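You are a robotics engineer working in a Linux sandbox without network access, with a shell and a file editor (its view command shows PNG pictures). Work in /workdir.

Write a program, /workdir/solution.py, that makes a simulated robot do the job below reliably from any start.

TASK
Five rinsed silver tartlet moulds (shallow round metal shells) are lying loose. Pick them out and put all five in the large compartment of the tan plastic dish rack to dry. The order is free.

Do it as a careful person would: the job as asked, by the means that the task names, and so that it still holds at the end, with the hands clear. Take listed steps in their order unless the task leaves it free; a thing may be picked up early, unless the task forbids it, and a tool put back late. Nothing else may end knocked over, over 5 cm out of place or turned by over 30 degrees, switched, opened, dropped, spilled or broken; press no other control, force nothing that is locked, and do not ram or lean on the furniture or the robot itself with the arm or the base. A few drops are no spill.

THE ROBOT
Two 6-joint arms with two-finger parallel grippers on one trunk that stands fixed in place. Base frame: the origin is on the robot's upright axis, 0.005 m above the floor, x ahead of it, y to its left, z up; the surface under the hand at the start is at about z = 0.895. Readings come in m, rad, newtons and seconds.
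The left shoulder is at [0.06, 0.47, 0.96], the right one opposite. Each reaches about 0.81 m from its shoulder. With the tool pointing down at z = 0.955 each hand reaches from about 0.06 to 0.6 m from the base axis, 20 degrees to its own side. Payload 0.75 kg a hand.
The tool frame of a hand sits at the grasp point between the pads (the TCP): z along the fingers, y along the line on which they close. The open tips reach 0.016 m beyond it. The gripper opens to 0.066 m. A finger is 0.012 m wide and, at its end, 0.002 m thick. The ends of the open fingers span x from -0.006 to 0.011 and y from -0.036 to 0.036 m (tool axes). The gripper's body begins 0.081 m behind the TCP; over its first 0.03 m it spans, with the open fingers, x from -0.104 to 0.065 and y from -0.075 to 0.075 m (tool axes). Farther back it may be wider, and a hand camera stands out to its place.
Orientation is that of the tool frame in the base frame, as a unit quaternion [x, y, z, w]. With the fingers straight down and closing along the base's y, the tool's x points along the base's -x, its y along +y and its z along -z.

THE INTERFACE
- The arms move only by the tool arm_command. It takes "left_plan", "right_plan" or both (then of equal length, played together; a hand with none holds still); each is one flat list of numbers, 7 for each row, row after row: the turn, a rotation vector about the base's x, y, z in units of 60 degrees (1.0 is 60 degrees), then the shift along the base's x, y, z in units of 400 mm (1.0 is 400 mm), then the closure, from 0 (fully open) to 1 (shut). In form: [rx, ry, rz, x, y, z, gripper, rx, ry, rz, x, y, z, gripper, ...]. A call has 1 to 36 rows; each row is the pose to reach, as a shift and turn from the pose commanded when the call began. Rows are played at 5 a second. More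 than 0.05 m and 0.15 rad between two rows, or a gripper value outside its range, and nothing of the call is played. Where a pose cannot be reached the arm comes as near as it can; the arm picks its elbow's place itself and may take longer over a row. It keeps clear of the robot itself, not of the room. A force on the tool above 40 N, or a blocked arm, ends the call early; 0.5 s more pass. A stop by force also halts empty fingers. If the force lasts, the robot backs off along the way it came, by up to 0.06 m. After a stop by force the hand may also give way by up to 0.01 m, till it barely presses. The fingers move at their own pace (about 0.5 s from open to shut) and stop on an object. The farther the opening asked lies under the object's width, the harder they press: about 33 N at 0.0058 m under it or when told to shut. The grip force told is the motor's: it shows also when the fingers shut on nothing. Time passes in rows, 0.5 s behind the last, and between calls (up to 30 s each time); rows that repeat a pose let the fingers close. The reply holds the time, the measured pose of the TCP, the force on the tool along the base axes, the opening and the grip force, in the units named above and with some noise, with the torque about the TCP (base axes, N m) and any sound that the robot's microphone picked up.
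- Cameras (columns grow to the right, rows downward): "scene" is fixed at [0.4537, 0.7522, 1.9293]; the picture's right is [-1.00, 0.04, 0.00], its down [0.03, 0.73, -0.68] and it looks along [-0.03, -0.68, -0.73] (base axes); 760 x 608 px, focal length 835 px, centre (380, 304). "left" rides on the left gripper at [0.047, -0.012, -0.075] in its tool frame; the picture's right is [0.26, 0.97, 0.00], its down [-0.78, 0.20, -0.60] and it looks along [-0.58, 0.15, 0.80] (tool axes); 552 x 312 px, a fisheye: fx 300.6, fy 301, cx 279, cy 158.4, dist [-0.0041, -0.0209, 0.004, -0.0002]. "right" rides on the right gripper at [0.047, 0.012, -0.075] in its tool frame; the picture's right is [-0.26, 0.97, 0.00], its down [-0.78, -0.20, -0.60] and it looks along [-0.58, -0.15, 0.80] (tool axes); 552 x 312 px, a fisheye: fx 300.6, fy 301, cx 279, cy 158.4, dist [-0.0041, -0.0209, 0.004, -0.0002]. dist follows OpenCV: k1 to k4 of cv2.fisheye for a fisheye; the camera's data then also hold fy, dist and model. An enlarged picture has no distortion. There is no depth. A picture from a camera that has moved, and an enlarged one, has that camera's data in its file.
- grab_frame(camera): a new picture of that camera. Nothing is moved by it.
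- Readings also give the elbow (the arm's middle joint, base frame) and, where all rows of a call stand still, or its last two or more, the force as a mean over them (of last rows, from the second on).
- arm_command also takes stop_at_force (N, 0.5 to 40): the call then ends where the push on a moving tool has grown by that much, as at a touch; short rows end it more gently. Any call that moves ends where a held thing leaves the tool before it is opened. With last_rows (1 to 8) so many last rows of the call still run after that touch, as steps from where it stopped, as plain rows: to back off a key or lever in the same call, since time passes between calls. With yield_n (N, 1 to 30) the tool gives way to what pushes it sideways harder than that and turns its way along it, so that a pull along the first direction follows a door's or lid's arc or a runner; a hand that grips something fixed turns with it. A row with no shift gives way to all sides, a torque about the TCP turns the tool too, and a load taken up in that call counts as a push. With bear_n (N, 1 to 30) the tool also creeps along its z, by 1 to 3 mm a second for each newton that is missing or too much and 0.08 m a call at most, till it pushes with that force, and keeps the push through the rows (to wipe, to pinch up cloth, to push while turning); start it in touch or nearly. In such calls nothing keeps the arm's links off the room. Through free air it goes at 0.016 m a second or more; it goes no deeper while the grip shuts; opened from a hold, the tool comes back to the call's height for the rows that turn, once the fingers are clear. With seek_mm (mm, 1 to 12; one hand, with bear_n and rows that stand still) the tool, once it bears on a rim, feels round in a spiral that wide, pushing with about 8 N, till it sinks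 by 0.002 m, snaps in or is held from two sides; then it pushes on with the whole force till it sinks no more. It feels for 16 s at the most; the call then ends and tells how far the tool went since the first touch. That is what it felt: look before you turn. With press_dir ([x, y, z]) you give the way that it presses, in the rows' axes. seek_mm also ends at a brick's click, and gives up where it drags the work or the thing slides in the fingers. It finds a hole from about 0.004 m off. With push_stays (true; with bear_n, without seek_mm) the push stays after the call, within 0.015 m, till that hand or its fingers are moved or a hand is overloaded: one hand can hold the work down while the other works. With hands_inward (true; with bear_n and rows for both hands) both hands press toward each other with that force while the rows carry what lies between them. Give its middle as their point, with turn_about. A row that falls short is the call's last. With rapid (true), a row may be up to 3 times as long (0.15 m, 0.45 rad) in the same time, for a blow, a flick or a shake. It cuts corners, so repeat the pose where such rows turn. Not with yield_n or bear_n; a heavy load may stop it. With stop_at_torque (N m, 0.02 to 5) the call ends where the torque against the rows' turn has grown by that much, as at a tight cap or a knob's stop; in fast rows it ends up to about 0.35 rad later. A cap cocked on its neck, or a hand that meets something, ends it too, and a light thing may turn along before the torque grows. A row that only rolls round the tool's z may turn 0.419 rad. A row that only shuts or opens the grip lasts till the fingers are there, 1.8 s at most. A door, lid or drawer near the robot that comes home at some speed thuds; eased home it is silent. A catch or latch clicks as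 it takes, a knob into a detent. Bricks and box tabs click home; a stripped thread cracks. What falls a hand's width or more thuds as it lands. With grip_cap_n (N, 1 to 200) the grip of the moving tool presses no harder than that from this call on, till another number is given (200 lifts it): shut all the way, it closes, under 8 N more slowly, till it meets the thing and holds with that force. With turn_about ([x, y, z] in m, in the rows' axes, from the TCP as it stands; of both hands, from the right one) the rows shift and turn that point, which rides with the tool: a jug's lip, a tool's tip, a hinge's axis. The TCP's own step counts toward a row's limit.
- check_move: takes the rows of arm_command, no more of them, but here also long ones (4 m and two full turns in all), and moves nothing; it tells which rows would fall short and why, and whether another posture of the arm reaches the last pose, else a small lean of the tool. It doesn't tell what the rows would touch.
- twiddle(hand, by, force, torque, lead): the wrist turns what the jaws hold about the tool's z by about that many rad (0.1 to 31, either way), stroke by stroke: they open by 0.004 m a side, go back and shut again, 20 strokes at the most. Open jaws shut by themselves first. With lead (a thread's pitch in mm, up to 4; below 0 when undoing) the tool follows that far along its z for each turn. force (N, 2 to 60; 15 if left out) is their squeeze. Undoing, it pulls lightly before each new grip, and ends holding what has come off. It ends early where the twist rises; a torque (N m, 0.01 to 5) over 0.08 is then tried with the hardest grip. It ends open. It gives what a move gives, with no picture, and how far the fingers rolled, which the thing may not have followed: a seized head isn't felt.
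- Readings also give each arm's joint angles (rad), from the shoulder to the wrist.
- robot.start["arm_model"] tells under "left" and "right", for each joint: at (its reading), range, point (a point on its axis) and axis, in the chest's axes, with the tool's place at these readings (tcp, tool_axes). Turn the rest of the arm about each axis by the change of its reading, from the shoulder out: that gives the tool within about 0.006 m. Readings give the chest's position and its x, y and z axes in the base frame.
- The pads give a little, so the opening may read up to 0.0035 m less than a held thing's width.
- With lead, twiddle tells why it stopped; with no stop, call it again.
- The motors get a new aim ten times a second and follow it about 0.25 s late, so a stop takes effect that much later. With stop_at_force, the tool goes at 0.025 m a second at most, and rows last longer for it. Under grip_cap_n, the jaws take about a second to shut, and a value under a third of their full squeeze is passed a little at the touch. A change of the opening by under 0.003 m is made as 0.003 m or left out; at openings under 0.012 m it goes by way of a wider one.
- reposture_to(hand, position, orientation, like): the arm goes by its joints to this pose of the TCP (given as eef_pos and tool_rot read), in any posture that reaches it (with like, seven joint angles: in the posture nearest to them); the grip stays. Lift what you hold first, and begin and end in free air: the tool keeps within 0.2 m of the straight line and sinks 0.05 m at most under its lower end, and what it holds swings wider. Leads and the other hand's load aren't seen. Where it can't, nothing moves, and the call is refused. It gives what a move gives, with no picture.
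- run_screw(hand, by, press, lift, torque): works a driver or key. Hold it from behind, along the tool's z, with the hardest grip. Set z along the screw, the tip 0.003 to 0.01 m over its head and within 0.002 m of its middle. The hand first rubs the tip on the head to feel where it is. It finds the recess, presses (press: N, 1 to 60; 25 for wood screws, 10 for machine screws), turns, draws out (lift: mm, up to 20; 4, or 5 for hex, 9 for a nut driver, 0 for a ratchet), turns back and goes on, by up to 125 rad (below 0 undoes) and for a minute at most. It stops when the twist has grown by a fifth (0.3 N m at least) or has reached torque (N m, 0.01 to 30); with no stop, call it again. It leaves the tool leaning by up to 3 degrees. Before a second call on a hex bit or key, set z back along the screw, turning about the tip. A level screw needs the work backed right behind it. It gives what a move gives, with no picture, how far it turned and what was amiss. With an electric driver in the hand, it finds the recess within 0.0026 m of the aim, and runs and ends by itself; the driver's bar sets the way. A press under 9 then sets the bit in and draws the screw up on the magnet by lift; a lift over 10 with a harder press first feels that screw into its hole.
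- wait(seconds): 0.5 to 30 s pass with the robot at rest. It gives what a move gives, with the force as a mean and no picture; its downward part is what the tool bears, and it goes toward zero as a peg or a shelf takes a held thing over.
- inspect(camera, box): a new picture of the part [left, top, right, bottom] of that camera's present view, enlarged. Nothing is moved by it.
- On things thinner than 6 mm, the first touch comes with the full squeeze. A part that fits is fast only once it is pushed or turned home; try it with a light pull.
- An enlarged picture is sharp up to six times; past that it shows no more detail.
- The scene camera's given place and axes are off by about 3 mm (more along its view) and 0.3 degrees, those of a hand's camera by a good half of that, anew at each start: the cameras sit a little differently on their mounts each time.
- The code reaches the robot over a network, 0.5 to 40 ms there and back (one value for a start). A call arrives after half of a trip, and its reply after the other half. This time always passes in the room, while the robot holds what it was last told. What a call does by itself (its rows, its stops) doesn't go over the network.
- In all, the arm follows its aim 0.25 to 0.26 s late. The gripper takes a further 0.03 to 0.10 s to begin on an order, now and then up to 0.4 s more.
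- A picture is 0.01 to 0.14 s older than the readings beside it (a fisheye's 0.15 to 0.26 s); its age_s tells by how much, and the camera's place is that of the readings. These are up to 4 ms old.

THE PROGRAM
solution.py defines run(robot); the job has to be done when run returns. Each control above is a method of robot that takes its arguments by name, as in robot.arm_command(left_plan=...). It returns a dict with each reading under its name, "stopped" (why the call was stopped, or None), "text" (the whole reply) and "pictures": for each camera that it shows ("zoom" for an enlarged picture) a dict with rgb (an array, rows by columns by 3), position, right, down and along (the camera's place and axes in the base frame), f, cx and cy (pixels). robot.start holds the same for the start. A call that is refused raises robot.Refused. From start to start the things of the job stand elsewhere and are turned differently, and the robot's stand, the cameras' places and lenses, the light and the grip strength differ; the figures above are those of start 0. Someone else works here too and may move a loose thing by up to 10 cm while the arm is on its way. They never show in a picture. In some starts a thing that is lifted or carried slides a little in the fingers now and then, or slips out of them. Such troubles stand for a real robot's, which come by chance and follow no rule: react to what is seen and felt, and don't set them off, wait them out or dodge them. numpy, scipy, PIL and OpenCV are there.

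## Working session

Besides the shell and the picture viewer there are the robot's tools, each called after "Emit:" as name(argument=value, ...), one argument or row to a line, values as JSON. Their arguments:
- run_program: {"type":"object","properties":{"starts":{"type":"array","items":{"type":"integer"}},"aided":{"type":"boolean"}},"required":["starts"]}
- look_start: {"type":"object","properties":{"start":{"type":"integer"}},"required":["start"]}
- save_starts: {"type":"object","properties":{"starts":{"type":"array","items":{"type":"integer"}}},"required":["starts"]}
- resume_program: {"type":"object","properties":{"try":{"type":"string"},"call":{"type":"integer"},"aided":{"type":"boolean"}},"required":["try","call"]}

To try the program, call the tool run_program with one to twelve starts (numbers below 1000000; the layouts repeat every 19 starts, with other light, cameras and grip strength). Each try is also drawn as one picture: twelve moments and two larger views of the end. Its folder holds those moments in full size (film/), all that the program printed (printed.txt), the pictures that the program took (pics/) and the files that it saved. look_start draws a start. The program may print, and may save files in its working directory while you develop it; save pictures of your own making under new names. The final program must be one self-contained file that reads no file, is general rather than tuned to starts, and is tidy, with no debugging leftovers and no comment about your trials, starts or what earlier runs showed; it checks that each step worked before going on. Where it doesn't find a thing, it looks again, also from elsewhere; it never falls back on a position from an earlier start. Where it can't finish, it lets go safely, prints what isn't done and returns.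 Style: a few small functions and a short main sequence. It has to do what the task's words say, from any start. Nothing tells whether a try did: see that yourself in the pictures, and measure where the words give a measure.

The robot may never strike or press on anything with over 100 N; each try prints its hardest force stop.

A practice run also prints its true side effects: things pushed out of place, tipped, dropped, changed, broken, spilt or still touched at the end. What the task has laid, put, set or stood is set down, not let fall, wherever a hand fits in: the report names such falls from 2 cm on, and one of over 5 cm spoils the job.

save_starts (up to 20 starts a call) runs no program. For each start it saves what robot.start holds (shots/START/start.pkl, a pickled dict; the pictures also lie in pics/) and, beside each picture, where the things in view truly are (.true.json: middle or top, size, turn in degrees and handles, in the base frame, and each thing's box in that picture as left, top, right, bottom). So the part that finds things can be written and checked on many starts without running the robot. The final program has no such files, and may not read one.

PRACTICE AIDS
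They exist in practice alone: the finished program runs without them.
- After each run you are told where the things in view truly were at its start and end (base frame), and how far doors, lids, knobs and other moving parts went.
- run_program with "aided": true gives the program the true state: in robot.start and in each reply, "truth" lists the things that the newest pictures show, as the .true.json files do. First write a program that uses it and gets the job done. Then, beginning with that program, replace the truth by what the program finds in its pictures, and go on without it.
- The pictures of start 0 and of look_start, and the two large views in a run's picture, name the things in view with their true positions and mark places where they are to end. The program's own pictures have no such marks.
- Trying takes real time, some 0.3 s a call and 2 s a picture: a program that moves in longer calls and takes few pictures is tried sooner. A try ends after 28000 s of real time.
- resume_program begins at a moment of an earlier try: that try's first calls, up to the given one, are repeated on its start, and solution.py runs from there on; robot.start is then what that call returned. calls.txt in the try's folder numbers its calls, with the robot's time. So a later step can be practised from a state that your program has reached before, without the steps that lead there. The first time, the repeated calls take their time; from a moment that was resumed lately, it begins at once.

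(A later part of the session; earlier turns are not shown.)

```bash
cd /workdir && wc -l core.py wrap.py && cat core.py | sed -n 1,330p
```

```text
  754 core.py
   98 wrap.py
  852 total
"""Put five tartlet moulds side by side on the ribs of the dish rack's large compartment.

A mould is wider than the jaws, so it is pinched by its sloping wall with the tool leaning along
that wall. A hand that cannot reach the mould's spot in the rack passes it to the other hand.
A pose is [x, y, z, heading, lean]. A mould's place is the middle of its rim.
"""
from collections import namedtuple

import cv2
import numpy as np
from numpy.linalg import norm
from scipy.ndimage import map_coordinates
from scipy.spatial.transform import Rotation

COUNT = 5
COUNTER = 0.90                              # a first guess at its height; the hand cameras correct it
UP = np.array([0.0, 0.0, 1.0])
FLAT = np.array([1.0, 1.0, 0.0])
SIDES, RIM, BASE, DEPTH = 14, 0.047, 0.0322, 0.024      # the mould's radii and height
WALL = np.radians(31)                       # slope of its wall, from upright
RACK_HEIGHT, RIB_HEIGHT = 0.078, 0.040      # above the counter
SHOULDER = {"left": np.array([0.06, 0.47, 0.96]), "right": np.array([0.06, -0.47, 0.96])}
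PARKED = {"left": np.array([0.26, 0.33, 1.10, -0.6, 0]), "right": np.array([0.12, -0.22, 1.10, 1.3, 0])}
UPPER_ARM, FOREARM, TOOL = 0.306, 0.300, 0.200
EASY_STRETCH, FULL_STRETCH = 0.572, 0.595   # shoulder to wrist; a straight arm's friction reads as a large force
FULL_OPEN, OPEN, AJAR, SHUT = 0.066, 0.028, 0.020, 0.0
EMPTY = 0.0006                              # jaws that shut farther than this hold nothing
AMPLE = 0.02                                # clearance beyond which more is no better
FAINT, FAIR, CLEAR, SURE = 0.28, 0.40, 0.48, 0.60       # grades of how well an outline shows

Mould = namedtuple("Mould", "place axis score")
Rack = namedtuple("Rack", "place axes score")   # middle of its rim; x points to the small compartment
Choice = namedtuple("Choice", "merit pose")
Grip = namedtuple("Grip", "hand side")          # side: which way the tool leans
GRIPS = [Grip(hand, side) for hand in SHOULDER for side in (1, -1)]


class Setback(Exception):
    """A step did not work; the job goes on from a fresh look."""


# ---------------------------------------------------------------- shapes

def unit(v):
    return v / norm(v, axis=-1, keepdims=True)


def turn(rotvec):
    return Rotation.from_rotvec(rotvec).as_matrix()


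def lattice(*axes):
    return np.stack(np.meshgrid(*axes), -1).reshape(-1, len(axes))


def path(corners, z):
    """A level outline through corners given as x + iy: rows of a point and its tangent."""
    rows = []
    for start, side in zip(corners, np.diff(corners)):
        n, t = max(round(abs(side) / 0.0035), 1), side / abs(side)
        rows += [(p.real, p.imag, z, t.real, t.imag, 0) for p in start + side * (np.arange(n) + 0.5) / n]
    return np.array(rows)


def ring(radius, z):
    return path(radius * np.exp(2j * np.pi * np.arange(SIDES + 1) / SIDES), z)


def oblong(radius):
    """An edge of the rack's rim; the rounded corners, which tell most, get the densest points."""
    around = np.exp(2j * np.pi * np.arange(0.5, 161) / 160)
    return path(radius * around + 0.148 * np.sign(around.real) + 0.128j * np.sign(around.imag), 0)


def posed(outline, axes, place=np.zeros(3)):
    """An outline at one pose or at each of many."""
    points, tangents = (part @ np.swapaxes(axes, -1, -2) for part in (outline[:, :3], outline[:, 3:]))
    return np.concatenate([place[..., None, :] + points, tangents], -1)


MOULD = np.vstack([ring(RIM, 0), ring(BASE, -0.0198), ring(BASE - 0.001, -DEPTH)])
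ON_RIM, ON_FLOOR, ON_FOOT = (MOULD[:, 2] == z for z in np.unique(MOULD[:, 2])[::-1])
RACK = np.vstack([oblong(0.0355), oblong(0.024), path([0.073 - 0.14j, 0.073 + 0.14j], -0.011)]
                 + [path([y - 0.15, y + 0.05], RIB_HEIGHT - RACK_HEIGHT) for y in 0.056j - 0.028j * np.arange(7)])
# Boxes in the rack's frame that the hand keeps out of.
RACK_SOLIDS = np.array([
    [(-0.180, -0.160, -0.1), (-0.168, 0.160, 0)],       # front wall
    [(-0.180, 0.148, -0.1), (0.180, 0.160, 0)],         # side walls
    [(-0.180, -0.160, -0.1), (0.180, -0.148, 0)],
    [(0.071, -0.160, -0.1), (0.180, 0.160, 0)],         # small compartment
    [(0.085, -0.140, -0.1), (0.165, 0.140, 0.045)],     # what stands in it
    [(-0.040, -0.600, -0.1), (0.400, -0.170, 0.3)],     # the microwave beside it
])
# Where a mould lies level on the ribs, in the rack's frame.
RIB_SPOTS = lattice(np.linspace(0.017, -0.118, 46), np.linspace(0.038, -0.100, 47), [RIB_HEIGHT + DEPTH - RACK_HEIGHT])
# Places on the drainboard, and all that the hand cameras search, in the rack's frame.
BOARD_SPOTS = lattice([-0.17, -0.07, 0.03, 0.13], [0.23, 0.31], [DEPTH - RACK_HEIGHT])
LOOKOUTS = np.vstack([BOARD_SPOTS, lattice([-0.10, 0], [0.04, -0.07], RIB_SPOTS[:1, 2])])
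# Corners of the shut +y finger and points on the gripper's rail and cameras, in the tool frame.
FINGER = np.vstack([lattice(x, y, [z]) for x, y, z in (
    ((-0.006, 0.007), (0, 0.003), 0.016), ((-0.009, 0.010), (0, 0.008), 0.0), ((-0.012, 0.014), (0.001, 0.016), -0.02),
    ((-0.016, 0.020), (0.003, 0.028), -0.04), ((-0.016, 0.020), (0.003, 0.030), -0.075))])
BODY = np.vstack([lattice(np.linspace(-0.035, 0.035, 4), np.linspace(-0.075, 0.075, 9), [-0.081]),
                  lattice(np.linspace(-0.11, 0.068, 10), [-0.025, 0, 0.025], [-0.075])])


def fingers(opening):
    return [(FINGER + [0, opening / 2, 0]) * [1, side, 1] for side in (1, -1)]


def in_rack_frame(rack, points):
    return (points - rack.place) @ rack.axes


def from_rack_frame(rack, points):
    return rack.place + points @ rack.axes.T


def beside_rack(rack, points):
    """How far points lie outside the rack's walls, seen from above, and which way."""
    local = in_rack_frame(rack, points)
    out = (local - np.clip(local, [-0.155, -0.135, -1], [0.155, 0.135, 1])) @ rack.axes.T + 1e-9
    return norm(out, axis=-1) - 0.025, unit(out)


def in_compartment(rack, points):
    return (abs(in_rack_frame(rack, points)[..., :2] - [-0.05, 0]) < [0.105, 0.135]).all(-1)


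def room_at(points, others):
    """The level distance from each point to the nearest of the others."""
    return np.min([norm((points - other) * FLAT, axis=-1) for other in others] + [np.ones(points.shape[:-1])], axis=0)


# ---------------------------------------------------------------- seeing

def edge_field(image, blur, crest=1):
    """Edges as complex numbers: twice the gradient's angle, and a size near 1 on an edge's crest."""
    dy, dx = np.gradient(cv2.GaussianBlur(np.log(image.astype(np.float32) + 20), (0, 0), blur), axis=(0, 1))
    field = ((dx + 1j * dy) ** 2).mean(-1)
    return field / (cv2.dilate(abs(field), np.ones((crest, crest))) + (0.014 / blur) ** 2)


class View:
    """A picture, with what the fingers or the rack hide in it."""

    def __init__(self, picture, blur, rack=None, blockers=()):
        self.picture, self.rack, self.eye = picture, rack, picture["position"]
        self.axes = np.column_stack([picture[k] for k in ("right", "down", "along")])
        self.edges = edge_field(picture["rgb"], blur, 3)
        self.free = np.pad(np.ones(np.subtract(self.edges.shape, 4), np.uint8), 2)
        for corners in blockers:
            cv2.fillConvexPoly(self.free, cv2.convexHull(self.pixels(corners).astype(np.int32)), 0)
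        self.free = cv2.erode(self.free, np.ones((7, 7))) > 0

    def pixels(self, points):
        cam = self.picture
        x, y, z = np.moveaxis((points - self.eye) @ self.axes, -1, 0)
        scale = 1 / np.maximum(z, 1e-3)
        if cam.get("model") == "fisheye":
            r = np.hypot(x, y) + 1e-9
            angle = np.minimum(np.arctan2(r, z), 1.4)
            scale = angle * np.polyval([*cam["dist"][::-1], 1], angle ** 2) / r
        return np.stack([cam["f"] * x * scale + cam["cx"], cam.get("fy", cam["f"]) * y * scale + cam["cy"]], -1) - 0.5

    def shows(self, points):
        uv = np.clip(self.pixels(points), 0, np.subtract(self.free.shape[::-1], 1)).astype(int)
        shown = self.free[uv[..., 1], uv[..., 0]]
        if self.rack is not None:
            local, eye = in_rack_frame(self.rack, points), in_rack_frame(self.rack, self.eye)
            at_rim = local + (eye - local) * np.maximum(-local[..., 2:], 0) / (eye[2] - local[..., 2:])
            out, out_at_rim = ((abs(p[..., :2]) - [0.178, 0.158]).max(-1) for p in (local, at_rim))
            shown &= (np.sign(out) * out_at_rim > 0.008) | (local[..., 2] > 0)
        return shown

    def support(self, outline):
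        """For each point of an outline, how well an edge runs along it (-1 to 1)."""
        uv = self.pixels(outline[..., :3])
        along = unit(self.pixels(outline[..., :3] + 1e-4 * outline[..., 3:]) - uv + 1e-12) @ [1, -1j]
        return -(map_coordinates(self.edges, [uv[..., 1], uv[..., 0]], order=1) * along ** 2).real

    def sweep(self, outlines, middle, half, step):
        """Slide level outlines over a level grid; give the grid and their support on it."""
        xs, ys = (m + np.arange(-h, h + step, step) for m, h in zip(middle, half))
        grid = lattice(xs, ys, middle[2:]).reshape(len(ys), len(xs), 3)
        total, count = np.zeros((2, len(outlines), len(ys), len(xs)))
        for z in np.unique(outlines[0][:, 2]):
            plane, shown = grid + z * UP, self.shows(grid + z * UP)
            plan = cv2.remap(self.picture["rgb"], self.pixels(plane).astype(np.float32), None, cv2.INTER_LINEAR)
            edges = edge_field(plan, 0.8) * shown
            for i, outline in enumerate(outlines):
                layer = outline[outlines[0][:, 2] == z]
                across = -(layer[:, 3:5] @ [1, 1j]) ** 2
                cells = np.round(layer[:, :2] / step).astype(int)
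                total[i] += gather(edges.real, cells, across.real) + gather(edges.imag, cells, across.imag)
                count[i] += gather(shown, cells, 1)
        n = len(outlines[0])
        return grid, total / np.sqrt(n * np.maximum(count, 0.15 * n))


def gather(image, cells, weights):
    """At each pixel, the weighted sum of the image at these offsets from it."""
    n = abs(cells).max()
    kernel = np.zeros((2 * n + 1, 2 * n + 1), np.float32)
    np.add.at(kernel, tuple(cells.T[::-1] + n), weights)
    return cv2.filter2D(image.astype(np.float32), -1, kernel, borderType=cv2.BORDER_CONSTANT)


def evolve(score, seeds, spread, size):
    """The parameters near the seeds that score best; score takes many sets of them at once."""
    rng = np.random.default_rng(0)
    crowd = np.resize(seeds, (size, len(spread))) + rng.uniform(-1, 1, (size, len(spread))) * spread
    low, high, scores = crowd.min(0) - spread, crowd.max(0) + spread, score(crowd)
    for _ in range(20 + size // 3):
        leaders = crowd[rng.choice(np.argsort(scores)[-size // 5:], size)]
        steps = leaders - crowd + rng.permutation(crowd) - rng.permutation(crowd)
        trials = np.clip(crowd + rng.uniform(0.2, 0.9, (size, 1)) * steps, low, high)
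        trial_scores = score(trials)
        better = trial_scores > scores
        crowd[better], scores[better] = trials[better], trial_scores[better]
    return crowd[scores.argmax()]


def mould_support(view, places, axes):
    """For moulds at many poses: the edge support of each outline point, and whether it is in sight."""
    outlines = posed(MOULD, axes, places)
    rays = (view.eye - places)[:, None] @ axes - MOULD[:, :3]
    at_rim = norm(MOULD[:, :2] - rays[..., :2] * MOULD[:, 2:3] / np.maximum(rays[..., 2:], 1e-3), axis=-1)
    clear = ON_RIM | (ON_FLOOR & (at_rim < RIM - 0.003)) | (ON_FOOT & (at_rim > RIM + 0.003))
    shown = view.shows(outlines[..., :3]) & clear
    return view.support(outlines) * shown, shown


def fit_mould(view, places, axis, spread, size, pull=0):
    """The best fitting mould near any of these places.

    spread is the doubt in x, y, z and tilt; pull favours fits that lie nearer to the camera.
    """
    upright = Rotation.align_vectors([axis], [UP])[0].as_matrix()

    def axes_of(v):
        return upright @ turn(v[:, 3:] * FLAT) @ turn(v[:, 3:] * UP)

    def score(v):
        support, shown = mould_support(view, v[:, :3], axes_of(v))
        nearness = norm(places[0] - view.eye) / norm(v[:, :3] - view.eye, axis=1)
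        return (support - 0.25 * shown).sum(-1) * nearness ** pull - 4 * (norm(v[:, 3:5], axis=1) / spread[3]) ** 2

    best = evolve(score, [[*p, 0, 0, 0] for p in places], np.array([*spread, spread[3], np.pi / SIDES]), size)[None]
    (support,), (shown,) = mould_support(view, best[:, :3], axes_of(best))
    rim, floor = (support[part].sum() / max(shown[part].sum(), 0.25 * part.sum()) for part in (ON_RIM, ON_FLOOR))
    global LAST; LAST=(axes_of(best)[0],rim,floor,shown[ON_RIM].mean(),shown[ON_FLOOR].mean(),score(best)[0])
    return Mould(best[0, :3], axes_of(best)[0, :, 2], min(rim, floor + 0.25) if shown[ON_FLOOR].mean() > 0.25 else rim)


def peaks(grid, scores, n, apart):
    """The n best places that lie apart from each other, each with its score."""
    grid, scores = np.reshape(grid, (-1, 3)), np.ravel(scores).copy()
    for _ in range(n):
        best = grid[scores.argmax()]
        yield best, scores.max()
        scores[norm(grid - best, axis=1) < apart] = -1


def mould_near(view, place, shift, rise):
    """The best fitting upright mould within shift (level) and rise (upward) of a place."""
    sweeps = [view.sweep([MOULD[~ON_FOOT]], place + z * UP, [shift + RIM] * 2, 0.002) for z in np.arange(-rise, rise + 1e-4, 0.003)]
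    grids = np.array([grid for grid, _ in sweeps])
    scores = np.array([score[0] for _, score in sweeps]) * (norm((grids - place) * FLAT, axis=-1) < shift)
    return fit_mould(view, [p for p, _ in peaks(grids, scores, 6, 0.007)], UP, [0.003, 0.003, 0.003, 0.12], 240)


def find_rack(view, middle, half, loyalty=0):
    """The best fitting rack in a level area; a place at the area's middle is favoured by loyalty."""
    angles = np.radians(np.arange(-36, 37, 1.5))
    grid, scores = view.sweep([posed(RACK, turn(a * UP)) for a in angles], middle, half, 0.003)
    scores += loyalty * (norm(grid - middle, axis=-1) < 0.01)
    k, i, j = np.unravel_index(scores.argmax(), scores.shape)

    def score(v):
        return view.support(posed(RACK[::2], turn(v * UP), grid[i, j] + v * FLAT)).mean(-1)

    best = evolve(score, [[0, 0, angles[k]]], np.array([0.003, 0.003, 0.015]), 60)
    return Rack(grid[i, j] + best * FLAT, turn(best * UP), scores.max())


def find_moulds(view, on_ribs):
    """What may be upright moulds, either on the ribs or on the counter round the rack, best first."""
    middle, half = ([-0.05, 0, RIB_HEIGHT], (0.2, 0.22)) if on_ribs else ([0, 0.1, 0], (0.38, 0.45))
    middle = from_rack_frame(view.rack, middle + (DEPTH - RACK_HEIGHT) * UP)
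    grid, scores = view.sweep([MOULD[~ON_FOOT]], middle, half, 0.002)
    scores *= in_compartment(view.rack, grid) if on_ribs else beside_rack(view.rack, grid)[0] > 0.03
    fits = [(fit_mould(view, [place], UP, [0.002, 0.002, 0, 0.05], 40), score)
            for place, score in peaks(grid, scores, 9, 0.06) if score > FAINT]
    return [mould._replace(score=score) for mould, score in fits if mould.score > 0.33]


# ---------------------------------------------------------------- moving

def tool_axes(pose):
    return Rotation.from_euler("ZX", pose[3:]).as_matrix() * [-1, 1, -1]


def shifted(pose, shift):
    return pose + [*shift, 0, 0]


def backed(pose, distance):
    return shifted(pose, -distance * tool_axes(pose)[:, 2])


def raised(pose, height):
    return shifted(pose, max(height - pose[2], 0) * UP)


def pinch(place, heading, lean, axis=UP):
    """The pose with the wall of a mould at this place between the pads."""
    at_rim = place - np.sign(lean) * (RIM - 0.004) * unit(np.cross(axis, turn(heading * UP)[:, 0]))
    return backed(np.array([*at_rim, heading, lean]), -0.002)


def wrist_of(hand, pose):
    return backed(pose, TOOL)[:3] - SHOULDER[hand]


def joints(hand, pose):
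    """Waist, shoulder, elbow, and the wrist's twist, bend and roll for a pose, elbow up."""
    def angle(a, b, axis):
        return np.arctan2(np.cross(a, b) @ axis, a @ b)
```

```bash
cd /workdir && sed -n 330,900p core.py
```

```text
    wrist, (_, y, z) = wrist_of(hand, pose), tool_axes(pose).T
    elbow = np.arccos(min((wrist @ wrist - UPPER_ARM ** 2 - FOREARM ** 2) / (2 * UPPER_ARM * FOREARM), 1))
    shoulder = np.arccos(unit(wrist)[2]) - np.arctan2(FOREARM * np.sin(elbow), UPPER_ARM + FOREARM * np.cos(elbow))
    side = unit(np.cross(UP, wrist))
    forearm = turn((shoulder + elbow) * side) @ UP
    hinge = unit(np.cross(forearm, z))
    return np.array([np.arctan2(wrist[1], wrist[0]), shoulder, elbow,
                     angle(side, hinge, forearm), angle(forearm, z, hinge), angle(hinge, y, z)])


def within_reach(hand, pose, stretch=EASY_STRETCH):
    """The pose, drawn level toward the shoulder till the arm is stretched no farther than this and the wrist can bend to it."""
    wrist = wrist_of(hand, pose)
    excess = norm(wrist[:2]) - np.sqrt(stretch ** 2 - wrist[2] ** 2)
    pose = shifted(pose, -max(excess, 0) * unit(wrist * FLAT))
    return within_reach(hand, pose, stretch - 0.003) if joints(hand, pose)[4] > 2.15 and stretch > 0.45 else pose


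def reachable(hand, pose):
    waist, _, _, twist, bend, roll = joints(hand, pose)
    return (0.22 < norm(wrist_of(hand, pose)) < FULL_STRETCH and abs(twist) < 1.5 and 0.25 < bend < 2.0
            and max(abs(roll), abs(pose[3] - waist)) < 2.85)


def friction_lead(hand, pose, ways):
    """Shift and turn by which a command must lead the tool while the first three joints turn these ways."""
    wrist = wrist_of(hand, pose)
    side = unit(np.cross(UP, wrist))
    elbow = turn(joints(hand, pose)[1] * side) @ (UPPER_ARM * UP)
    turns = np.array([0.003 * ways[0] * UP, norm(wrist[:2]) * (0.044 * ways[1] - 0.04) * side, 0.008 * ways[2] * side])
    levers = pose[:3] - SHOULDER[hand] - np.outer([0, 0, 1], elbow)
    return np.cross(turns, levers).sum(0), turns.sum(0)


class Arm:
    def __init__(self, robot, hand):
        self.robot, self.hand = robot, hand
        self.opening, self.grip, self.ways = FULL_OPEN, None, np.zeros(3)
        self.read(robot.start)

    def read(self, reply):
        self.axes = Rotation.from_quat(reply[self.hand + "_tool_rot"]).as_matrix()
        self.place, self.width = np.array(reply[self.hand + "_eef_pos"]), reply[self.hand + "_width"]
        x, y, _ = self.place - TOOL * self.axes[:, 2] - SHOULDER[self.hand]
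        waist = np.arctan2(y, x)
        heading, lean, _ = Rotation.from_matrix(turn(-waist * UP) @ self.axes * [-1, 1, -1]).as_euler("ZXY")
        self.pose = np.array([*self.place, waist + heading, lean])

    def aim(self, pose):
        shift, spin = friction_lead(self.hand, pose, self.ways)
        return pose[:3] + shift, turn(spin) @ tool_axes(pose)

    def play(self, rows):
        plan = [float(v) for row in rows for v in (*row, 1 - self.opening / FULL_OPEN)]
        reply = self.robot.arm_command(**{self.hand + "_plan": plan})
        self.read(reply)
        if reply["stopped"]:
            raise Setback(f"the {self.hand} arm stopped: {reply['stopped']}")

    def go(self, goal, step=0.024):
        """Move straight to a pose, by at most step a row."""
        change = goal - self.pose
        n = int(max(norm(change[:3]) / step, norm(change[3:]) / 0.10)) + 1
        shares = np.concatenate([[0, 0.02, 0.1], np.arange(1, n), [n - 0.25, n]]) / n
        stretch = np.clip(max(norm(wrist_of(self.hand, p)) for p in (self.pose, goal)), EASY_STRETCH, FULL_STRETCH)
        path = [within_reach(self.hand, self.pose + share * change, stretch) for share in shares]
        aims = [self.aim(path[0])]
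        for before, pose in zip(path, path[1:]):
            self.ways = np.clip(self.ways + np.sign(joints(self.hand, pose) - joints(self.hand, before))[:3], -1, 1)
            aims.append(self.aim(pose))
        for first in range(0, len(aims) - 1, 36):
            start, start_axes = aims[first]
            self.play([[*Rotation.from_matrix(axes @ start_axes.T).as_rotvec(degrees=True) / 60, *(place - start) / 0.4]
                       for place, axes in aims[first + 1:first + 37]])
        if norm(self.place[:2] - path[-1][:2]) > 0.03:
            raise Setback(f"the {self.hand} hand fell short")

    def land(self, goal):
        """Move slowly down to a pose, and ease off if the hand comes to rest on something above it."""
        self.go(goal, 0.008)
        if self.place[2] > goal[2] + 0.003:
            self.play([[0, 0, 0, 0, 0, (self.place[2] - goal[2]) / 0.4]])

    def set_jaws(self, opening):
        self.opening = opening
        self.play(np.zeros((2, 6)))

    def view(self, rack=None):
        self.read(self.robot.wait(seconds=0.5))     # a picture is older than the readings beside it
        picture = self.robot.grab_frame(camera=self.hand)["pictures"][self.hand]
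        return View(picture, 1.6, rack, [self.place + finger @ self.axes.T for finger in fingers(self.width)])

    def travel(self, pose, height):
        self.go(within_reach(self.hand, raised(pose, height)))

    def park(self):
        """Draw the empty hand out of whatever it is in, and out of the scene camera's way."""
        parked = PARKED[self.hand]
        if self.opening == SHUT:
            self.set_jaws(OPEN)
        if norm(self.pose - parked) > 0.1:
            self.travel(backed(self.pose, 0.03), 0)
            self.travel(self.pose, parked[2] - 0.05)
            self.go(parked)

    def held(self):
        """The mould in the fingers, or None."""
        if self.opening != SHUT:
            return None
        view, nominal = self.view(), pinch(np.zeros(3), 0, self.grip.side * WALL)
        axes = self.axes @ tool_axes(nominal).T
        places = self.place - axes @ nominal[:3] + np.outer([0, -0.01, 0.01], self.axes[:, 0])
        mould = fit_mould(view, places, axes[:, 2], [0.004, 0.004, 0.004, 0.15], 240, pull=2)
        return mould if mould.score > CLEAR or self.width > EMPTY else None

    def load(self):
        """The mould that has to be in the fingers."""
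        mould = self.held()
        if mould is None:
            raise Setback(f"the mould has slipped out of the {self.hand} hand")
        return mould


# ---------------------------------------------------------------- planning

def clearance(pose, rack, others):
    """The hand's least distance from the rack and other moulds on its way in and out."""
    hand = np.vstack([BODY, *fingers(OPEN)])
    points = pose[:3] + np.vstack([hand - back * UP for back in (0, 0.02, 0.04, 0.06)]) @ tool_axes(pose).T
    local = in_rack_frame(rack, points)[:, None]
    gaps = [norm(local - np.clip(local, RACK_SOLIDS[:, 0], RACK_SOLIDS[:, 1]), axis=-1).min() - 0.006]
    for other in others:
        away = points - other
        gaps.append(np.hypot(np.maximum(norm(away[:, :2], axis=1) - RIM, 0), np.maximum(away[:, 2], 0)).min())
    return min(gaps)


def best_pinch(grip, place, rack, others):
    """The best pose for a grip on a mould; its merit is its clearance, less costs for tilt and stretch."""
    hand, side = grip
    x, y, _ = place - SHOULDER[hand]
    poor_view = side != np.sign(SHOULDER[hand][1])      # the camera sits to one side of the fingers
    options = []
    for swing, extra in np.radians(lattice(np.arange(-180, 181, 10), [0, -6, 6, -12, 12, 16])):
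        pose = pinch(place, np.arctan2(y, x) + swing, side * (WALL + extra))
        stretch = norm(wrist_of(hand, raised(pose, rack.place[2] + DEPTH)))
        cost = 0.02 * abs(extra) + 0.12 * extra ** 2 + 0.01 * stretch + 12 * max(stretch - 0.55, 0) ** 2
        options.append(Choice(-cost - 0.004 * poor_view, pose))
    best = Choice(-np.inf, None)
    for merit, pose in sorted(options, key=lambda option: -option.merit):
        if merit + AMPLE > best.merit and reachable(hand, pose):
            gap = min(clearance(pose, rack, others), AMPLE)
            if gap >= 0 and merit + gap > best.merit:
                best = Choice(merit + gap, pose)
    return best


def passing_pinch(grip, place):
    """The pinch on the hand's own side of a mould, which leaves the far side free for the other hand."""
    own = np.sign(SHOULDER[grip.hand][1])
    return pinch(place, own * (0.35 - np.pi * (grip.side == own)), grip.side * WALL)


def best_put(puts, grip):
    """Merit and grip of the best way to put down a mould that is taken with this grip; passing it on has a cost."""
    return max((put.merit - 0.008 * (last != grip), last) for last, put in puts.items() if last == grip or last.hand != grip.hand)


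def free_spots(rack, racked):
    """Spots on the ribs, roomy corners first; a tight one lies as high as the neighbours' rims demand."""
    spots = from_rack_frame(rack, RIB_SPOTS)
    for spot, _ in peaks(spots, room_at(spots, racked) + 0.25 * room_at(spots, [spots.mean(0)]), 25, 0.008):
        yield spot + np.clip((2 * RIM - 0.002 - room_at(spot, racked)) / np.tan(WALL), 0, DEPTH) * UP


def ways_to_put(rack, racked):
    """The roomiest spot that some grip reaches well, and each grip's best pinch there."""
    for rank, spot in enumerate(free_spots(rack, racked)):
        puts = {grip: best_pinch(grip, spot, rack, racked) for grip in GRIPS}
        if max(put.merit for put in puts.values()) > -0.03 - 0.002 * rank:
            return spot, puts
    raise Setback("no hand reaches a free spot in the rack")


# ---------------------------------------------------------------- the job

class Job:
    def __init__(self, robot):
        self.robot = robot
        self.arms = {hand: Arm(robot, hand) for hand in SHOULDER}
        self.offset, self.offsets = np.zeros(3), []     # from where the scene camera sees to where the hands find
        self.rack = None
        self.stowed = []        # the moulds in the compartment, in the rack's frame; the last seen comes first
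        self.misses = []        # places where a hand has reached in vain

    def racked(self):
        return [from_rack_frame(self.rack, place) for place in self.stowed]

    def note_racked(self, place):
        local = in_rack_frame(self.rack, place)
        self.stowed = [local] + [other for other in self.stowed if norm(other - local) > 0.04]

    def doubted(self, mould):
        """The mould, with its score lowered for each time that a hand has reached there in vain."""
        return mould._replace(score=mould.score - 0.12 * sum(norm(mould.place - miss) < 0.025 for miss in self.misses))

    def travel_height(self):
        return self.rack.place[2] + DEPTH + 0.03

    def clear_view(self, but=None):
        for arm in self.arms.values():
            if arm is not but:
                arm.park()

    def calibrate(self, seen, found):
        self.offsets.append(self.offset + found - seen)
        change = np.median(self.offsets, axis=0) - self.offset
        self.offset, self.rack = self.offset + change, self.rack._replace(place=self.rack.place + change)

    def scene_view(self):
        picture = self.robot.grab_frame(camera="scene")["pictures"]["scene"]
        return View({**picture, "position": picture["position"] + self.offset}, 0.8)

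    def overviews(self):
        """Views of the counter: the scene camera's, then the hand cameras' from high up."""
        yield self.scene_view()
        for hand, y in (("right", -0.15), ("right", -0.45), ("left", 0.15)):
            self.arms[hand].go(np.array([0.30, y, 1.16, 0, 0]))
            view = self.arms[hand].view()
            self.clear_view()
            yield view

    def locate_rack(self):
        for view in self.overviews():
            rack = find_rack(view, np.array([0.55, -0.15, COUNTER + RACK_HEIGHT]), (0.45, 0.8))
            if rack.score > CLEAR:
                return rack
        raise Setback("the rack is not in sight")

    def scene(self):
        """A new view of the scene camera; the rack is followed in it."""
        before = self.rack or self.locate_rack()
        view = self.scene_view()
        rack = find_rack(view, before.place, (0.33, 0.33), loyalty=0.1)
        if norm(rack.place - before.place) < 0.012:
            rack = rack._replace(place=(rack.place + 2 * before.place) / 3)
        view.rack = self.rack = rack
        return view

    def take_stock(self):
        """Note the moulds that show in the compartment, and give those that may lie loose."""
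        view = self.scene()
        for mould in find_moulds(view, on_ribs=True):
            if mould.score > CLEAR:
                self.note_racked(mould.place)
        found = [self.doubted(mould) for mould in find_moulds(view, on_ribs=False)]
        del self.stowed[max(COUNT - sum(mould.score > SURE for mould in found), 0):]
        likely = from_rack_frame(self.rack, BOARD_SPOTS) if len(self.stowed) < COUNT else []
        return [mould for mould in found if mould.score > (FAINT if room_at(mould.place, likely) < 0.09 else SURE)]

    def search(self):
        """Look for missing moulds with the hand cameras; give the first loose one that shows."""
        for place in from_rack_frame(self.rack, LOOKOUTS):
            above = np.array([*place[:2], self.travel_height()])
            pinches = {grip: best_pinch(grip, above, self.rack, []) for grip in GRIPS}
            grip = max(pinches, key=lambda grip: pinches[grip].merit)
            if pinches[grip].pose is None or len(self.stowed) >= COUNT:
                continue
            arm = self.arms[grip.hand]
            self.clear_view(but=arm)
            arm.opening = FULL_OPEN
            arm.travel(pinches[grip].pose, above[2] + 0.03)
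            mould = mould_near(arm.view(self.rack), place, 0.08, 0.024)
            if mould.score > CLEAR and in_compartment(self.rack, mould.place):
                self.note_racked(mould.place)
            elif self.doubted(mould).score > FAIR and not in_compartment(self.rack, mould.place):
                self.clear_view()
                return [mould]
        return []

    def choose(self, loose):
        """The grip, the place and the pinch for the loose mould that is easiest to bring into the rack."""
        _, puts = ways_to_put(self.rack, self.racked())
        plans = []
        for mould in loose:
            others = [other.place for other in loose if other is not mould]
            for grip in GRIPS:
                merit, pose = best_pinch(grip, mould.place, self.rack, others)
                plans.append((merit + best_put(puts, grip)[0] + 0.2 * min(mould.score, CLEAR), grip, mould.place, pose))
        merit, *plan = max(plans, key=lambda plan: plan[0])
        if merit == -np.inf:
            self.misses += [mould.place for mould in loose]
            raise Setback("no loose mould is within reach")
        return plan

    def grasp(self, grip, place, pose):
        """Close in on a mould by the hand's camera and pinch its wall; give the place where it was found."""
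        arm = self.arms[grip.hand]
        arm.opening, arm.grip = OPEN, grip
        arm.travel(backed(pose, 0.06), self.travel_height())
        for back, shift, rise in ((0.06, 0.035, 0.024), (0.03, 0.012, 0.009)):
            arm.go(backed(pose, back), 0.012)
            mould = mould_near(arm.view(self.rack), place, shift, rise)
            if mould.score < FAIR:
                raise Setback(f"the {arm.hand} hand does not find the mould")
            place, pose = mould.place, pinch(mould.place, *pose[3:], mould.axis)
        arm.land(pose)
        arm.set_jaws(SHUT)
        if arm.width < EMPTY:
            arm.set_jaws(OPEN)
            raise Setback(f"the {arm.hand} hand shut on nothing")
        return place

    def pick(self, grip, place, pose):
        arm = self.arms[grip.hand]
        self.misses.append(place)
        found = self.grasp(grip, place, pose)
        self.misses.pop()
        gap, outward = beside_rack(self.rack, place)
        self.calibrate(place, found)
        arm.go(shifted(arm.pose, 0.035 * UP + np.clip(RIM + 0.022 - gap, 0, 0.022) * outward), 0.008)
        arm.travel(arm.pose, self.travel_height())

    def carry(self, arm, pose):
        """Bring the held mould over a pose, round what stands in the small compartment."""
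        if arm.place[2] < self.travel_height() - 0.015:
            arm.travel(arm.pose, self.travel_height())
        behind = in_rack_frame(self.rack, arm.place)[0] + 0.03
        if behind > 0 and not in_compartment(self.rack, arm.place):
            arm.travel(shifted(arm.pose, -behind * self.rack.axes[:, 0]), self.travel_height())
        arm.travel(pose, self.travel_height())

    def pass_over(self, giver, grip):
        """Hold the mould out between the shoulders, and take it there with the other hand."""
        place = from_rack_frame(self.rack, np.array([-0.13, np.clip(-self.rack.place[1], -0.05, 0.28), DEPTH + 0.03]))
        place[0] = min(place[0], 0.47)
        self.carry(giver, passing_pinch(giver.grip, place))
        place = giver.load().place
        self.grasp(grip, place, passing_pinch(grip, place))
        giver.park()

    def put(self, arm, spot, pose):
        """Set the held mould down at a spot; give the place where it is seen afterwards."""
        local = in_rack_frame(self.rack, spot)
        self.carry(arm, pose)
        arm.travel(pose, self.travel_height() - 0.015)
        view, mould = self.scene(), arm.load()
        if norm(from_rack_frame(self.rack, local) - spot) > 0.02:
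            raise Setback("the rack has been moved")
        spot, error = from_rack_frame(self.rack, local), reading_error(view, mould)
        sag = BASE * norm(mould.axis[:2]) + DEPTH * (mould.axis[2] - 1)
        pose = shifted(arm.pose, spot + error + sag * UP - mould.place)
        arm.go(shifted(pose, 0.03 * UP), 0.012)
        arm.land(pose)
        arm.set_jaws(AJAR)
        arm.go(backed(arm.pose, 0.035), 0.008)
        mould = mould_near(arm.view(self.rack), spot + error, 0.02, 0.012)
        if mould.score < FAIR:
            raise Setback("the mould is not seen where it was set down")
        return mould.place - error

    def deliver(self, arm):
        """Put the held mould into the rack, or pass it to the hand that is better placed for that."""
        self.scene()
        spot, puts = ways_to_put(self.rack, self.racked())
        _, grip = best_put(puts, arm.grip)
        if grip == arm.grip:
            self.note_racked(self.put(arm, spot, puts[grip].pose))
        else:
            self.pass_over(arm, grip)

    def holder(self):
        return next((arm for arm in self.arms.values() if arm.held()), None)

    def step(self):
        """Do whatever comes next; tell whether nothing was left to do."""
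        holder = self.holder()
        self.clear_view(but=holder)
        if holder:
            self.deliver(holder)
            return False
        loose = self.take_stock() or self.search()
        if loose:
            self.pick(*self.choose(loose))
        return not loose

    def let_go(self):
        """Set a mould that is still held down on a free part of the drainboard, and draw both hands clear."""
        arm = self.holder()
        self.clear_view(but=arm)
        if arm:
            others = [mould.place for mould in self.take_stock()]
            ways = [(spot, *best_pinch(arm.grip, spot, self.rack, others)) for spot in from_rack_frame(self.rack, BOARD_SPOTS)]
            spot, _, pose = max(ways, key=lambda way: 10 * min(room_at(way[0], others), 2 * RIM) + way[1])
            if pose is None:
                raise Setback(f"the {arm.hand} hand finds no place to set its mould down")
            self.put(arm, spot, pose)
            arm.park()
        return True


def reading_error(view, mould):
    """How far the arm's readings put a held mould beside the line on which the scene camera sees it."""
    seen = fit_mould(view, mould.place + lattice(*[[-0.012, 0, 0.012]] * 2, [0]), mould.axis, [0.006, 0.006, 0, 0.05], 180)
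    error, sight = mould.place - seen.place, unit(seen.place - view.eye)
    return (error - error @ sight * sight) * (seen.score > 0.24)


def persist(robot, action, times):
    """Repeat an action, through setbacks, till it tells that it is finished."""
    for _ in range(times):
        try:
            if action():
                return
        except (Setback, robot.Refused) as setback:
            print(setback)


def run(robot):
    job = Job(robot)
    persist(robot, job.step, 40)
    persist(robot, job.let_go, 4)
    if len(job.stowed) < COUNT:
        print(f"Not done: {COUNT - len(job.stowed)} of the {COUNT} moulds have not been seen in the large compartment.")
```

```bash
cd /workdir && cat wrap.py build.sh ed.py t17.py t4b.py; ls
```

```text
# ======================================================= development wrapper
import pickle as _pk, traceback as _tb, time as _tm
_LOG=[]; _S={'truth':None}
def _mm(v): return np.round(np.asarray(v)*1000).astype(int).tolist()
def _moulds(): return [t for t in (_S['truth'] or []) if t['name']=='tartlet mould']
def _cmp(m):
    s=f'{_mm(m.place)} sc {m.score:.2f} tilt {np.degrees(np.arccos(np.clip(m.axis[2],-1,1))):.0f}'
    if _moulds():
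        c=m.place-0.012*m.axis; t=min(_moulds(),key=lambda t:norm(c-t['centre']))
        s+=f" err {_mm(c-t['centre'])} ttilt {t['tilt']}"
    return s
class _R:
    def __init__(s,r): s.r=r; s.start=r.start; s.Refused=r.Refused; s.n=0
    def __getattr__(s,name):
        def f(**kw):
            s.n+=1; _S['n']=s.n
            rep=getattr(s.r,name)(**kw)
            if name in('grab_frame','inspect'):
                _S['truth']=rep.get('truth')
                if _S['truth'] and kw['camera']=='scene':
                    now=[(t['name'][:4],np.array(t.get('centre',t.get('top'))),t.get('tilt')) for t in _S['truth'] if t['name']=='tartlet mould' or (t['name']=='dish rack' and 'top' in t)]
                    ch=[(n,_mm(p),tl) for n,p,tl in now if 'was' in _S and p[2]<.985 and min([norm(p-q) for m,q,_ in _S['was'] if m==n]+[9])>0.003]
                    _S['was']=_S.get('was',[])+now
                    if ch: print(f'   #{s.n} TRUE changed',ch)
                for t in _S['truth'] or []:
                    if t['name']=='dish rack' and 'top' in t: _S['rack']=t
                pic=list(rep['pictures'].values())[0]
                _LOG.append(dict(n=s.n,cam=kw['camera'],kind=name,pic={k:v for k,v in pic.items() if k!='rgb'},truth=rep.get('truth'),by=[f.name for f in _tb.extract_stack()[-7:-1]],last=_S.get('last')))
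            elif name in('arm_command','wait'):
                _S['last']={k:v for k,v in rep.items() if k not in('pictures','truth','text')}
                ex=[l for l in rep['text'].split('\n') if not l.startswith(('time','left_','right_','chest','stops so far')) and 'joints allow' not in l]
                _S['F']=max(_S.get('F',0),*(norm(rep[h+'_ft_force']) for h in('left','right')))
                if ex: print(f'   #{s.n}',ex)
            return rep
        return f
def _wrap(owner,name,after):
    g=owner[name] if isinstance(owner,dict) else getattr(owner,name)
    def f(*a,**k):
        r=g(*a,**k); r2=after(r,*a,**k); return r if r2 is None else r2
    if isinstance(owner,dict): owner[name]=f
    else: setattr(owner,name,f)
_wrap(globals(),'mould_near',lambda m,*a,**k:print(f"   #{_S['n']} near",_cmp(m)))
_wrap(Arm,'held',lambda m,arm:print(f"   #{_S['n']} held",_cmp(m),'tool',_mm((m.place-arm.place)@arm.axes),'w',arm.width) if m else None)
_wrap(globals(),'reading_error',lambda e,v,m:print(f"   #{_S['n']} reading_error",_mm(e),np.round(LAST[1:5],2)))
_wrap(Job,'scene',lambda v,job:_LOG[-1].update(rack=tuple(job.rack),offset=job.offset))
def _fr(r,view,*a,**k):
    s=f"   #{_S['n']} rack {_mm(r.place)} {r.score:.2f}"
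    if 'rack' in _S:
        t=_S['rack']; a=np.radians(t['yaw']+90); s+=f" err {_mm(r.place-np.array(t['top'])-[.04*np.cos(a),.04*np.sin(a),.074])}"
    print(s)
_wrap(globals(),'find_rack',_fr)
def _pre(owner,name,before):
    g=getattr(owner,name)
    def f(*a,**k): before(*a,**k); return g(*a,**k)
    setattr(owner,name,f)
_pre(Job,'put',lambda job,arm,spot,pose:print(f"#{_S['n']} PUT",arm.hand,_mm(in_rack_frame(job.rack,spot)),np.round(np.degrees(pose[3:]))))
_pre(Job,'pass_over',lambda job,a,side:print(f"#{_S['n']} PASS",a.hand,side))
def _go(r,arm,goal,step=0.024):
    e=arm.place-goal[:3]
    if norm(e)>(0.005 if step<0.01 else 0.012): print(f"   #{_S['n']} go err",_mm(e),step)
_wrap(Arm,'go',_go)
_wrap(Job,'choose',lambda r,job,loose:print(f"#{_S['n']} CHOOSE",r[0].hand,_mm(r[1]),np.round(np.degrees(r[2][3:]))))
def _stock(loose,job):
    s=f"   #{_S['n']} stock loose {[(*_mm(m.place[:2]),round(float(m.score),2)) for m in loose]} stowed {[_mm(p[:2]) for p in job.stowed]}"
    if _S['truth']:
        T=[np.array(m['centre'])+.012*UP for m in _moulds() if not in_compartment(job.rack,np.array(m['centre']))]; P=[m.place for m in loose]
        miss=[p for p in T if room_at(p,P)>.03]; false=[p for p in P if room_at(p,T)>.03]
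        s+=(f" MISS {_mm(miss)}" if miss else '')+(f" FALSE {_mm(false)}" if false else '')
    print(s)
_wrap(Job,'take_stock',_stock)
def _hack(robot):
    H=_HELP if isinstance(_HELP,str) else ''
    G=globals()
    if 'R' in H:   # scene camera fails on the rack at first
        g=G['find_rack']
        def f(view,m,h,loyalty=0):
            r=g(view,m,h,loyalty); return r._replace(score=.3) if not loyalty and view.picture.get('model')!='fisheye' else r
        G['find_rack']=f
    if 'S' in H:   # scene camera misses the last loose mould
        g2=G['find_moulds']
        def f2(view,on_ribs):
            r=g2(view,on_ribs); return [] if not on_ribs and sum(m.score>.45 for m in r)<=2 else r
        G['find_moulds']=f2
    if 'G' in H:   # give up while holding
        g3=G['persist']
        G['persist']=lambda robot,action,times:g3(robot,action,1 if times>10 else times)
_run=run
def run(robot):
    import io,contextlib
    buf=io.StringIO(); _hack(robot)
    try:
        with contextlib.redirect_stdout(buf): _run(_R(robot))
    except Exception: buf.write(_tb.format_exc()); print('CRASH')
    buf.write(f"maxF {_S.get('F',0):.0f}\n")
    open('log.txt','w').write(buf.getvalue())
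    _pk.dump(_LOG,open('log.pkl','wb'))
#!/bin/bash
cd /workdir; cat core.py wrap.py > solution.py; echo "_HELP=${1:-False}" >> solution.py; python -c "import solution"
import re
class Ed:
    def __init__(s,f='core.py'): s.f=f; s.s=open(f).read()
    def rep(s,a,b,n=1):
        assert s.s.count(a)>=1,a
        assert n!=1 or s.s.count(a)==1,('many',a)
        s.s=s.s.replace(a,b); return s
    def span(s,a,b,new):
        i=s.s.index(a); j=s.s.index(b,i+1) if b else len(s.s); s.s=s.s[:i]+new+s.s[j:]; return s
    def save(s): open(s.f,'w').write(s.s)
from dev import *; from core import *
import os
C=[]
for s in sorted(map(int,os.listdir('shots'))):
    M,r=truth(s); C.append((s,np.array(json.load(open(f'shots/{s}/pics/000_scene.json'))['position']),Rack(r[:3],turn(r[3]*UP),1)))
for run in glob.glob('runs/01[479]_*'):
    l=[l for l in pickle.load(open(run+'/log.pkl','rb')) if 'rack' in l][0]; C.append((int(run.split('start')[1]),l['pic']['position'],Rack(*l['rack'])))
E=np.array([c[1] for c in C]); print(len(C),E.min(0),E.max(0),[(c[0],c[1].round(2).tolist()) for c in C if c[1][0]<.2])
def balls(hand,pose):
    w=wrist_of(hand,pose); side=unit(np.cross(UP,w)); e=SHOULDER[hand]+turn(joints(hand,pose)[1]*side)@(UPPER_ARM*UP); w=w+SHOULDER[hand]
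    P=np.vstack([np.linspace(SHOULDER[hand],e,10),np.linspace(e,w,10),np.linspace(w,pose[:3],8),pose[:3]+(BODY-.02*UP)@tool_axes(pose).T])
    return P,np.r_[np.full(20,.06),np.full(8,.04),np.full(len(BODY),.03)]
for hand,pose in [('left',PARKED['left']),('left',[.12,.22,1.1,-1.3,0]),('left',[.16,.24,1.1,-1.15,0]),('right',PARKED['right'])]:
    P,R=balls(hand,np.array(pose)); out=[]
    for s,eye,rack in C:
        T=from_rack_frame(rack,LOOKOUTS); d=unit(T-eye); q=P-eye
        gap=(norm(q[None]-(d@q.T)[...,None]*d[:,None],axis=-1)-R).min(1)
        out.append((round(gap.min()*1000),s,int((gap<0).sum())))
    print(hand,pose,sum(o[0]<0 for o in out),sorted(out)[:8])
AL={}
for s in sorted(map(int,os.listdir('shots'))): AL[s]=np.array(json.load(open(f'shots/{s}/pics/000_scene.json'))['along'])
for run in glob.glob('runs/01[479]_*'): AL[int(run.split('start')[1])]=np.array(json.load(open(f'{run}/pics/000_scene.json'))['along'])
for hand in SHOULDER:
    rows=[]
    for s,eye,rack in C:
        row=[s]
        for w in np.sign(SHOULDER[hand][1])*np.array([-1.3,0,.5]):
            pose=np.array([*SHOULDER[hand]+turn(w*UP)@[.26,0,.14],w,0]); P,R=balls(hand,pose)
            T=from_rack_frame(rack,np.vstack([LOOKOUTS,[[-.18,-.16,0],[-.18,.16,0]]])); d=unit(T-eye); q=P-eye
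            gap=(norm(q[None]-(d@q.T)[...,None]*d[:,None],axis=-1)-R).min()
            row+=[round(gap*1000),round(np.degrees(np.arccos(unit(backed(pose,.1)[:3]-eye)@AL[s])))]
        rows.append(row)
    print(hand,sorted(rows,key=lambda r:r[1])[:6],sorted(rows,key=lambda r:r[2])[:5])
from dev import *; import core; from core import *
from multiprocessing import Pool
class Fake:
    def __init__(s,n): s.start=pickle.load(open(f'shots/{n}/start.pkl','rb'))
def sim(a):
    s,seed=a
    M,rack=truth(s); job=Job(Fake(s)); rng=np.random.default_rng(seed+100*s)
    sh=np.zeros(3)
    if seed:
        while True:
            sh=rng.uniform(-.1,.1,3)*FLAT
            if .05<norm(sh)<.1 and -.04<sh[1]<.02 and sh[0]>-.08: break
    job.rack=Rack(rack[:3]+sh,turn(rack[3]*UP),1); loose=[Mould(m,UP,1) for m in M]; worst=0; bend=0; n=0
    def move(hand,a,b):
        nonlocal worst,bend
        arm=job.arms[hand]; H=job.travel_height(); arm.pose=within_reach(hand,raised(a,H)); goal=within_reach(hand,raised(b,H)); arm.place=goal[:3]
        def play(rows):
            nonlocal worst
            r=np.vstack([np.zeros(6),rows]); worst=max(worst,norm(np.diff(r[:,3:],axis=0),axis=1).max()*400)
        arm.play=play; arm.go(goal)
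        bend=max(bend,*[joints(hand,within_reach(hand,arm.pose+t*(goal-arm.pose)))[4] for t in np.linspace(0,1,30)])
    try:
      while loose:
        g0,place,pose=job.choose(loose); loose=[m for m in loose if m.place is not place]
        spot,puts=ways_to_put(job.rack,job.racked()); me,g=best_put(puts,g0)
        move(g0.hand,PARKED[g0.hand],backed(pose,.06))
        if g!=g0:
            H=from_rack_frame(job.rack, np.array([-0.13, np.clip(-job.rack.place[1], -0.05, 0.28), DEPTH + 0.03]))
            H[0]=min(H[0],.47); move(g0.hand,pose,passing_pinch(g0,H)); pose=passing_pinch(g,H); move(g.hand,PARKED[g.hand],backed(pose,.06))
            if not reachable(g.hand,pose): return s,seed,sh.round(2),'pass unreachable',g,round(norm(wrist_of(g.hand,pose)),3)
        move(g.hand,pose,puts[g].pose); move(g.hand,backed(puts[g].pose,.06),PARKED[g.hand])
        room=room_at(spot,job.racked()); job.note_racked(spot); n+=1
    except Setback as e: return s,seed,sh.round(2),n,str(e)
    if worst>35 or bend>2.17 or room<.09: return s,seed,sh.round(2),round(worst),round(bend,2),round(room*1000)
if __name__=='__main__':
    for r in Pool(2).map(sim,[(s,k) for k in range(3) for s in range(19)]):
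        if r: print(*r)
a.pkl
build.sh
core.py
core_013.py
core_pitch.py
core_relay.py
crest.pkl
dev.py
e1.py
e2.py
e3.py
e4.py
e5.py
e6.py
e7.py
ed.py
ev.py
ev2.py
ev3.npy
ev3.py
ev4.py
ev5.py
fric.py
mont.py
motion.py
pics
plan.py
prior.pkl
puterr.py
runs
sc.pkl
shots
solution.py
start0
summ.py
t1.py
t10.py
t11.py
t12.py
t13.py
t14.pkl
t14.py
t15.py
t16.py
t17.py
t2.py
t3.py
t4.py
t4b.py
t5.py
t6.py
t7.py
t8.py
t8b.py
t9.pkl
t9.py
vis.py
wrap.py
x1.py
```

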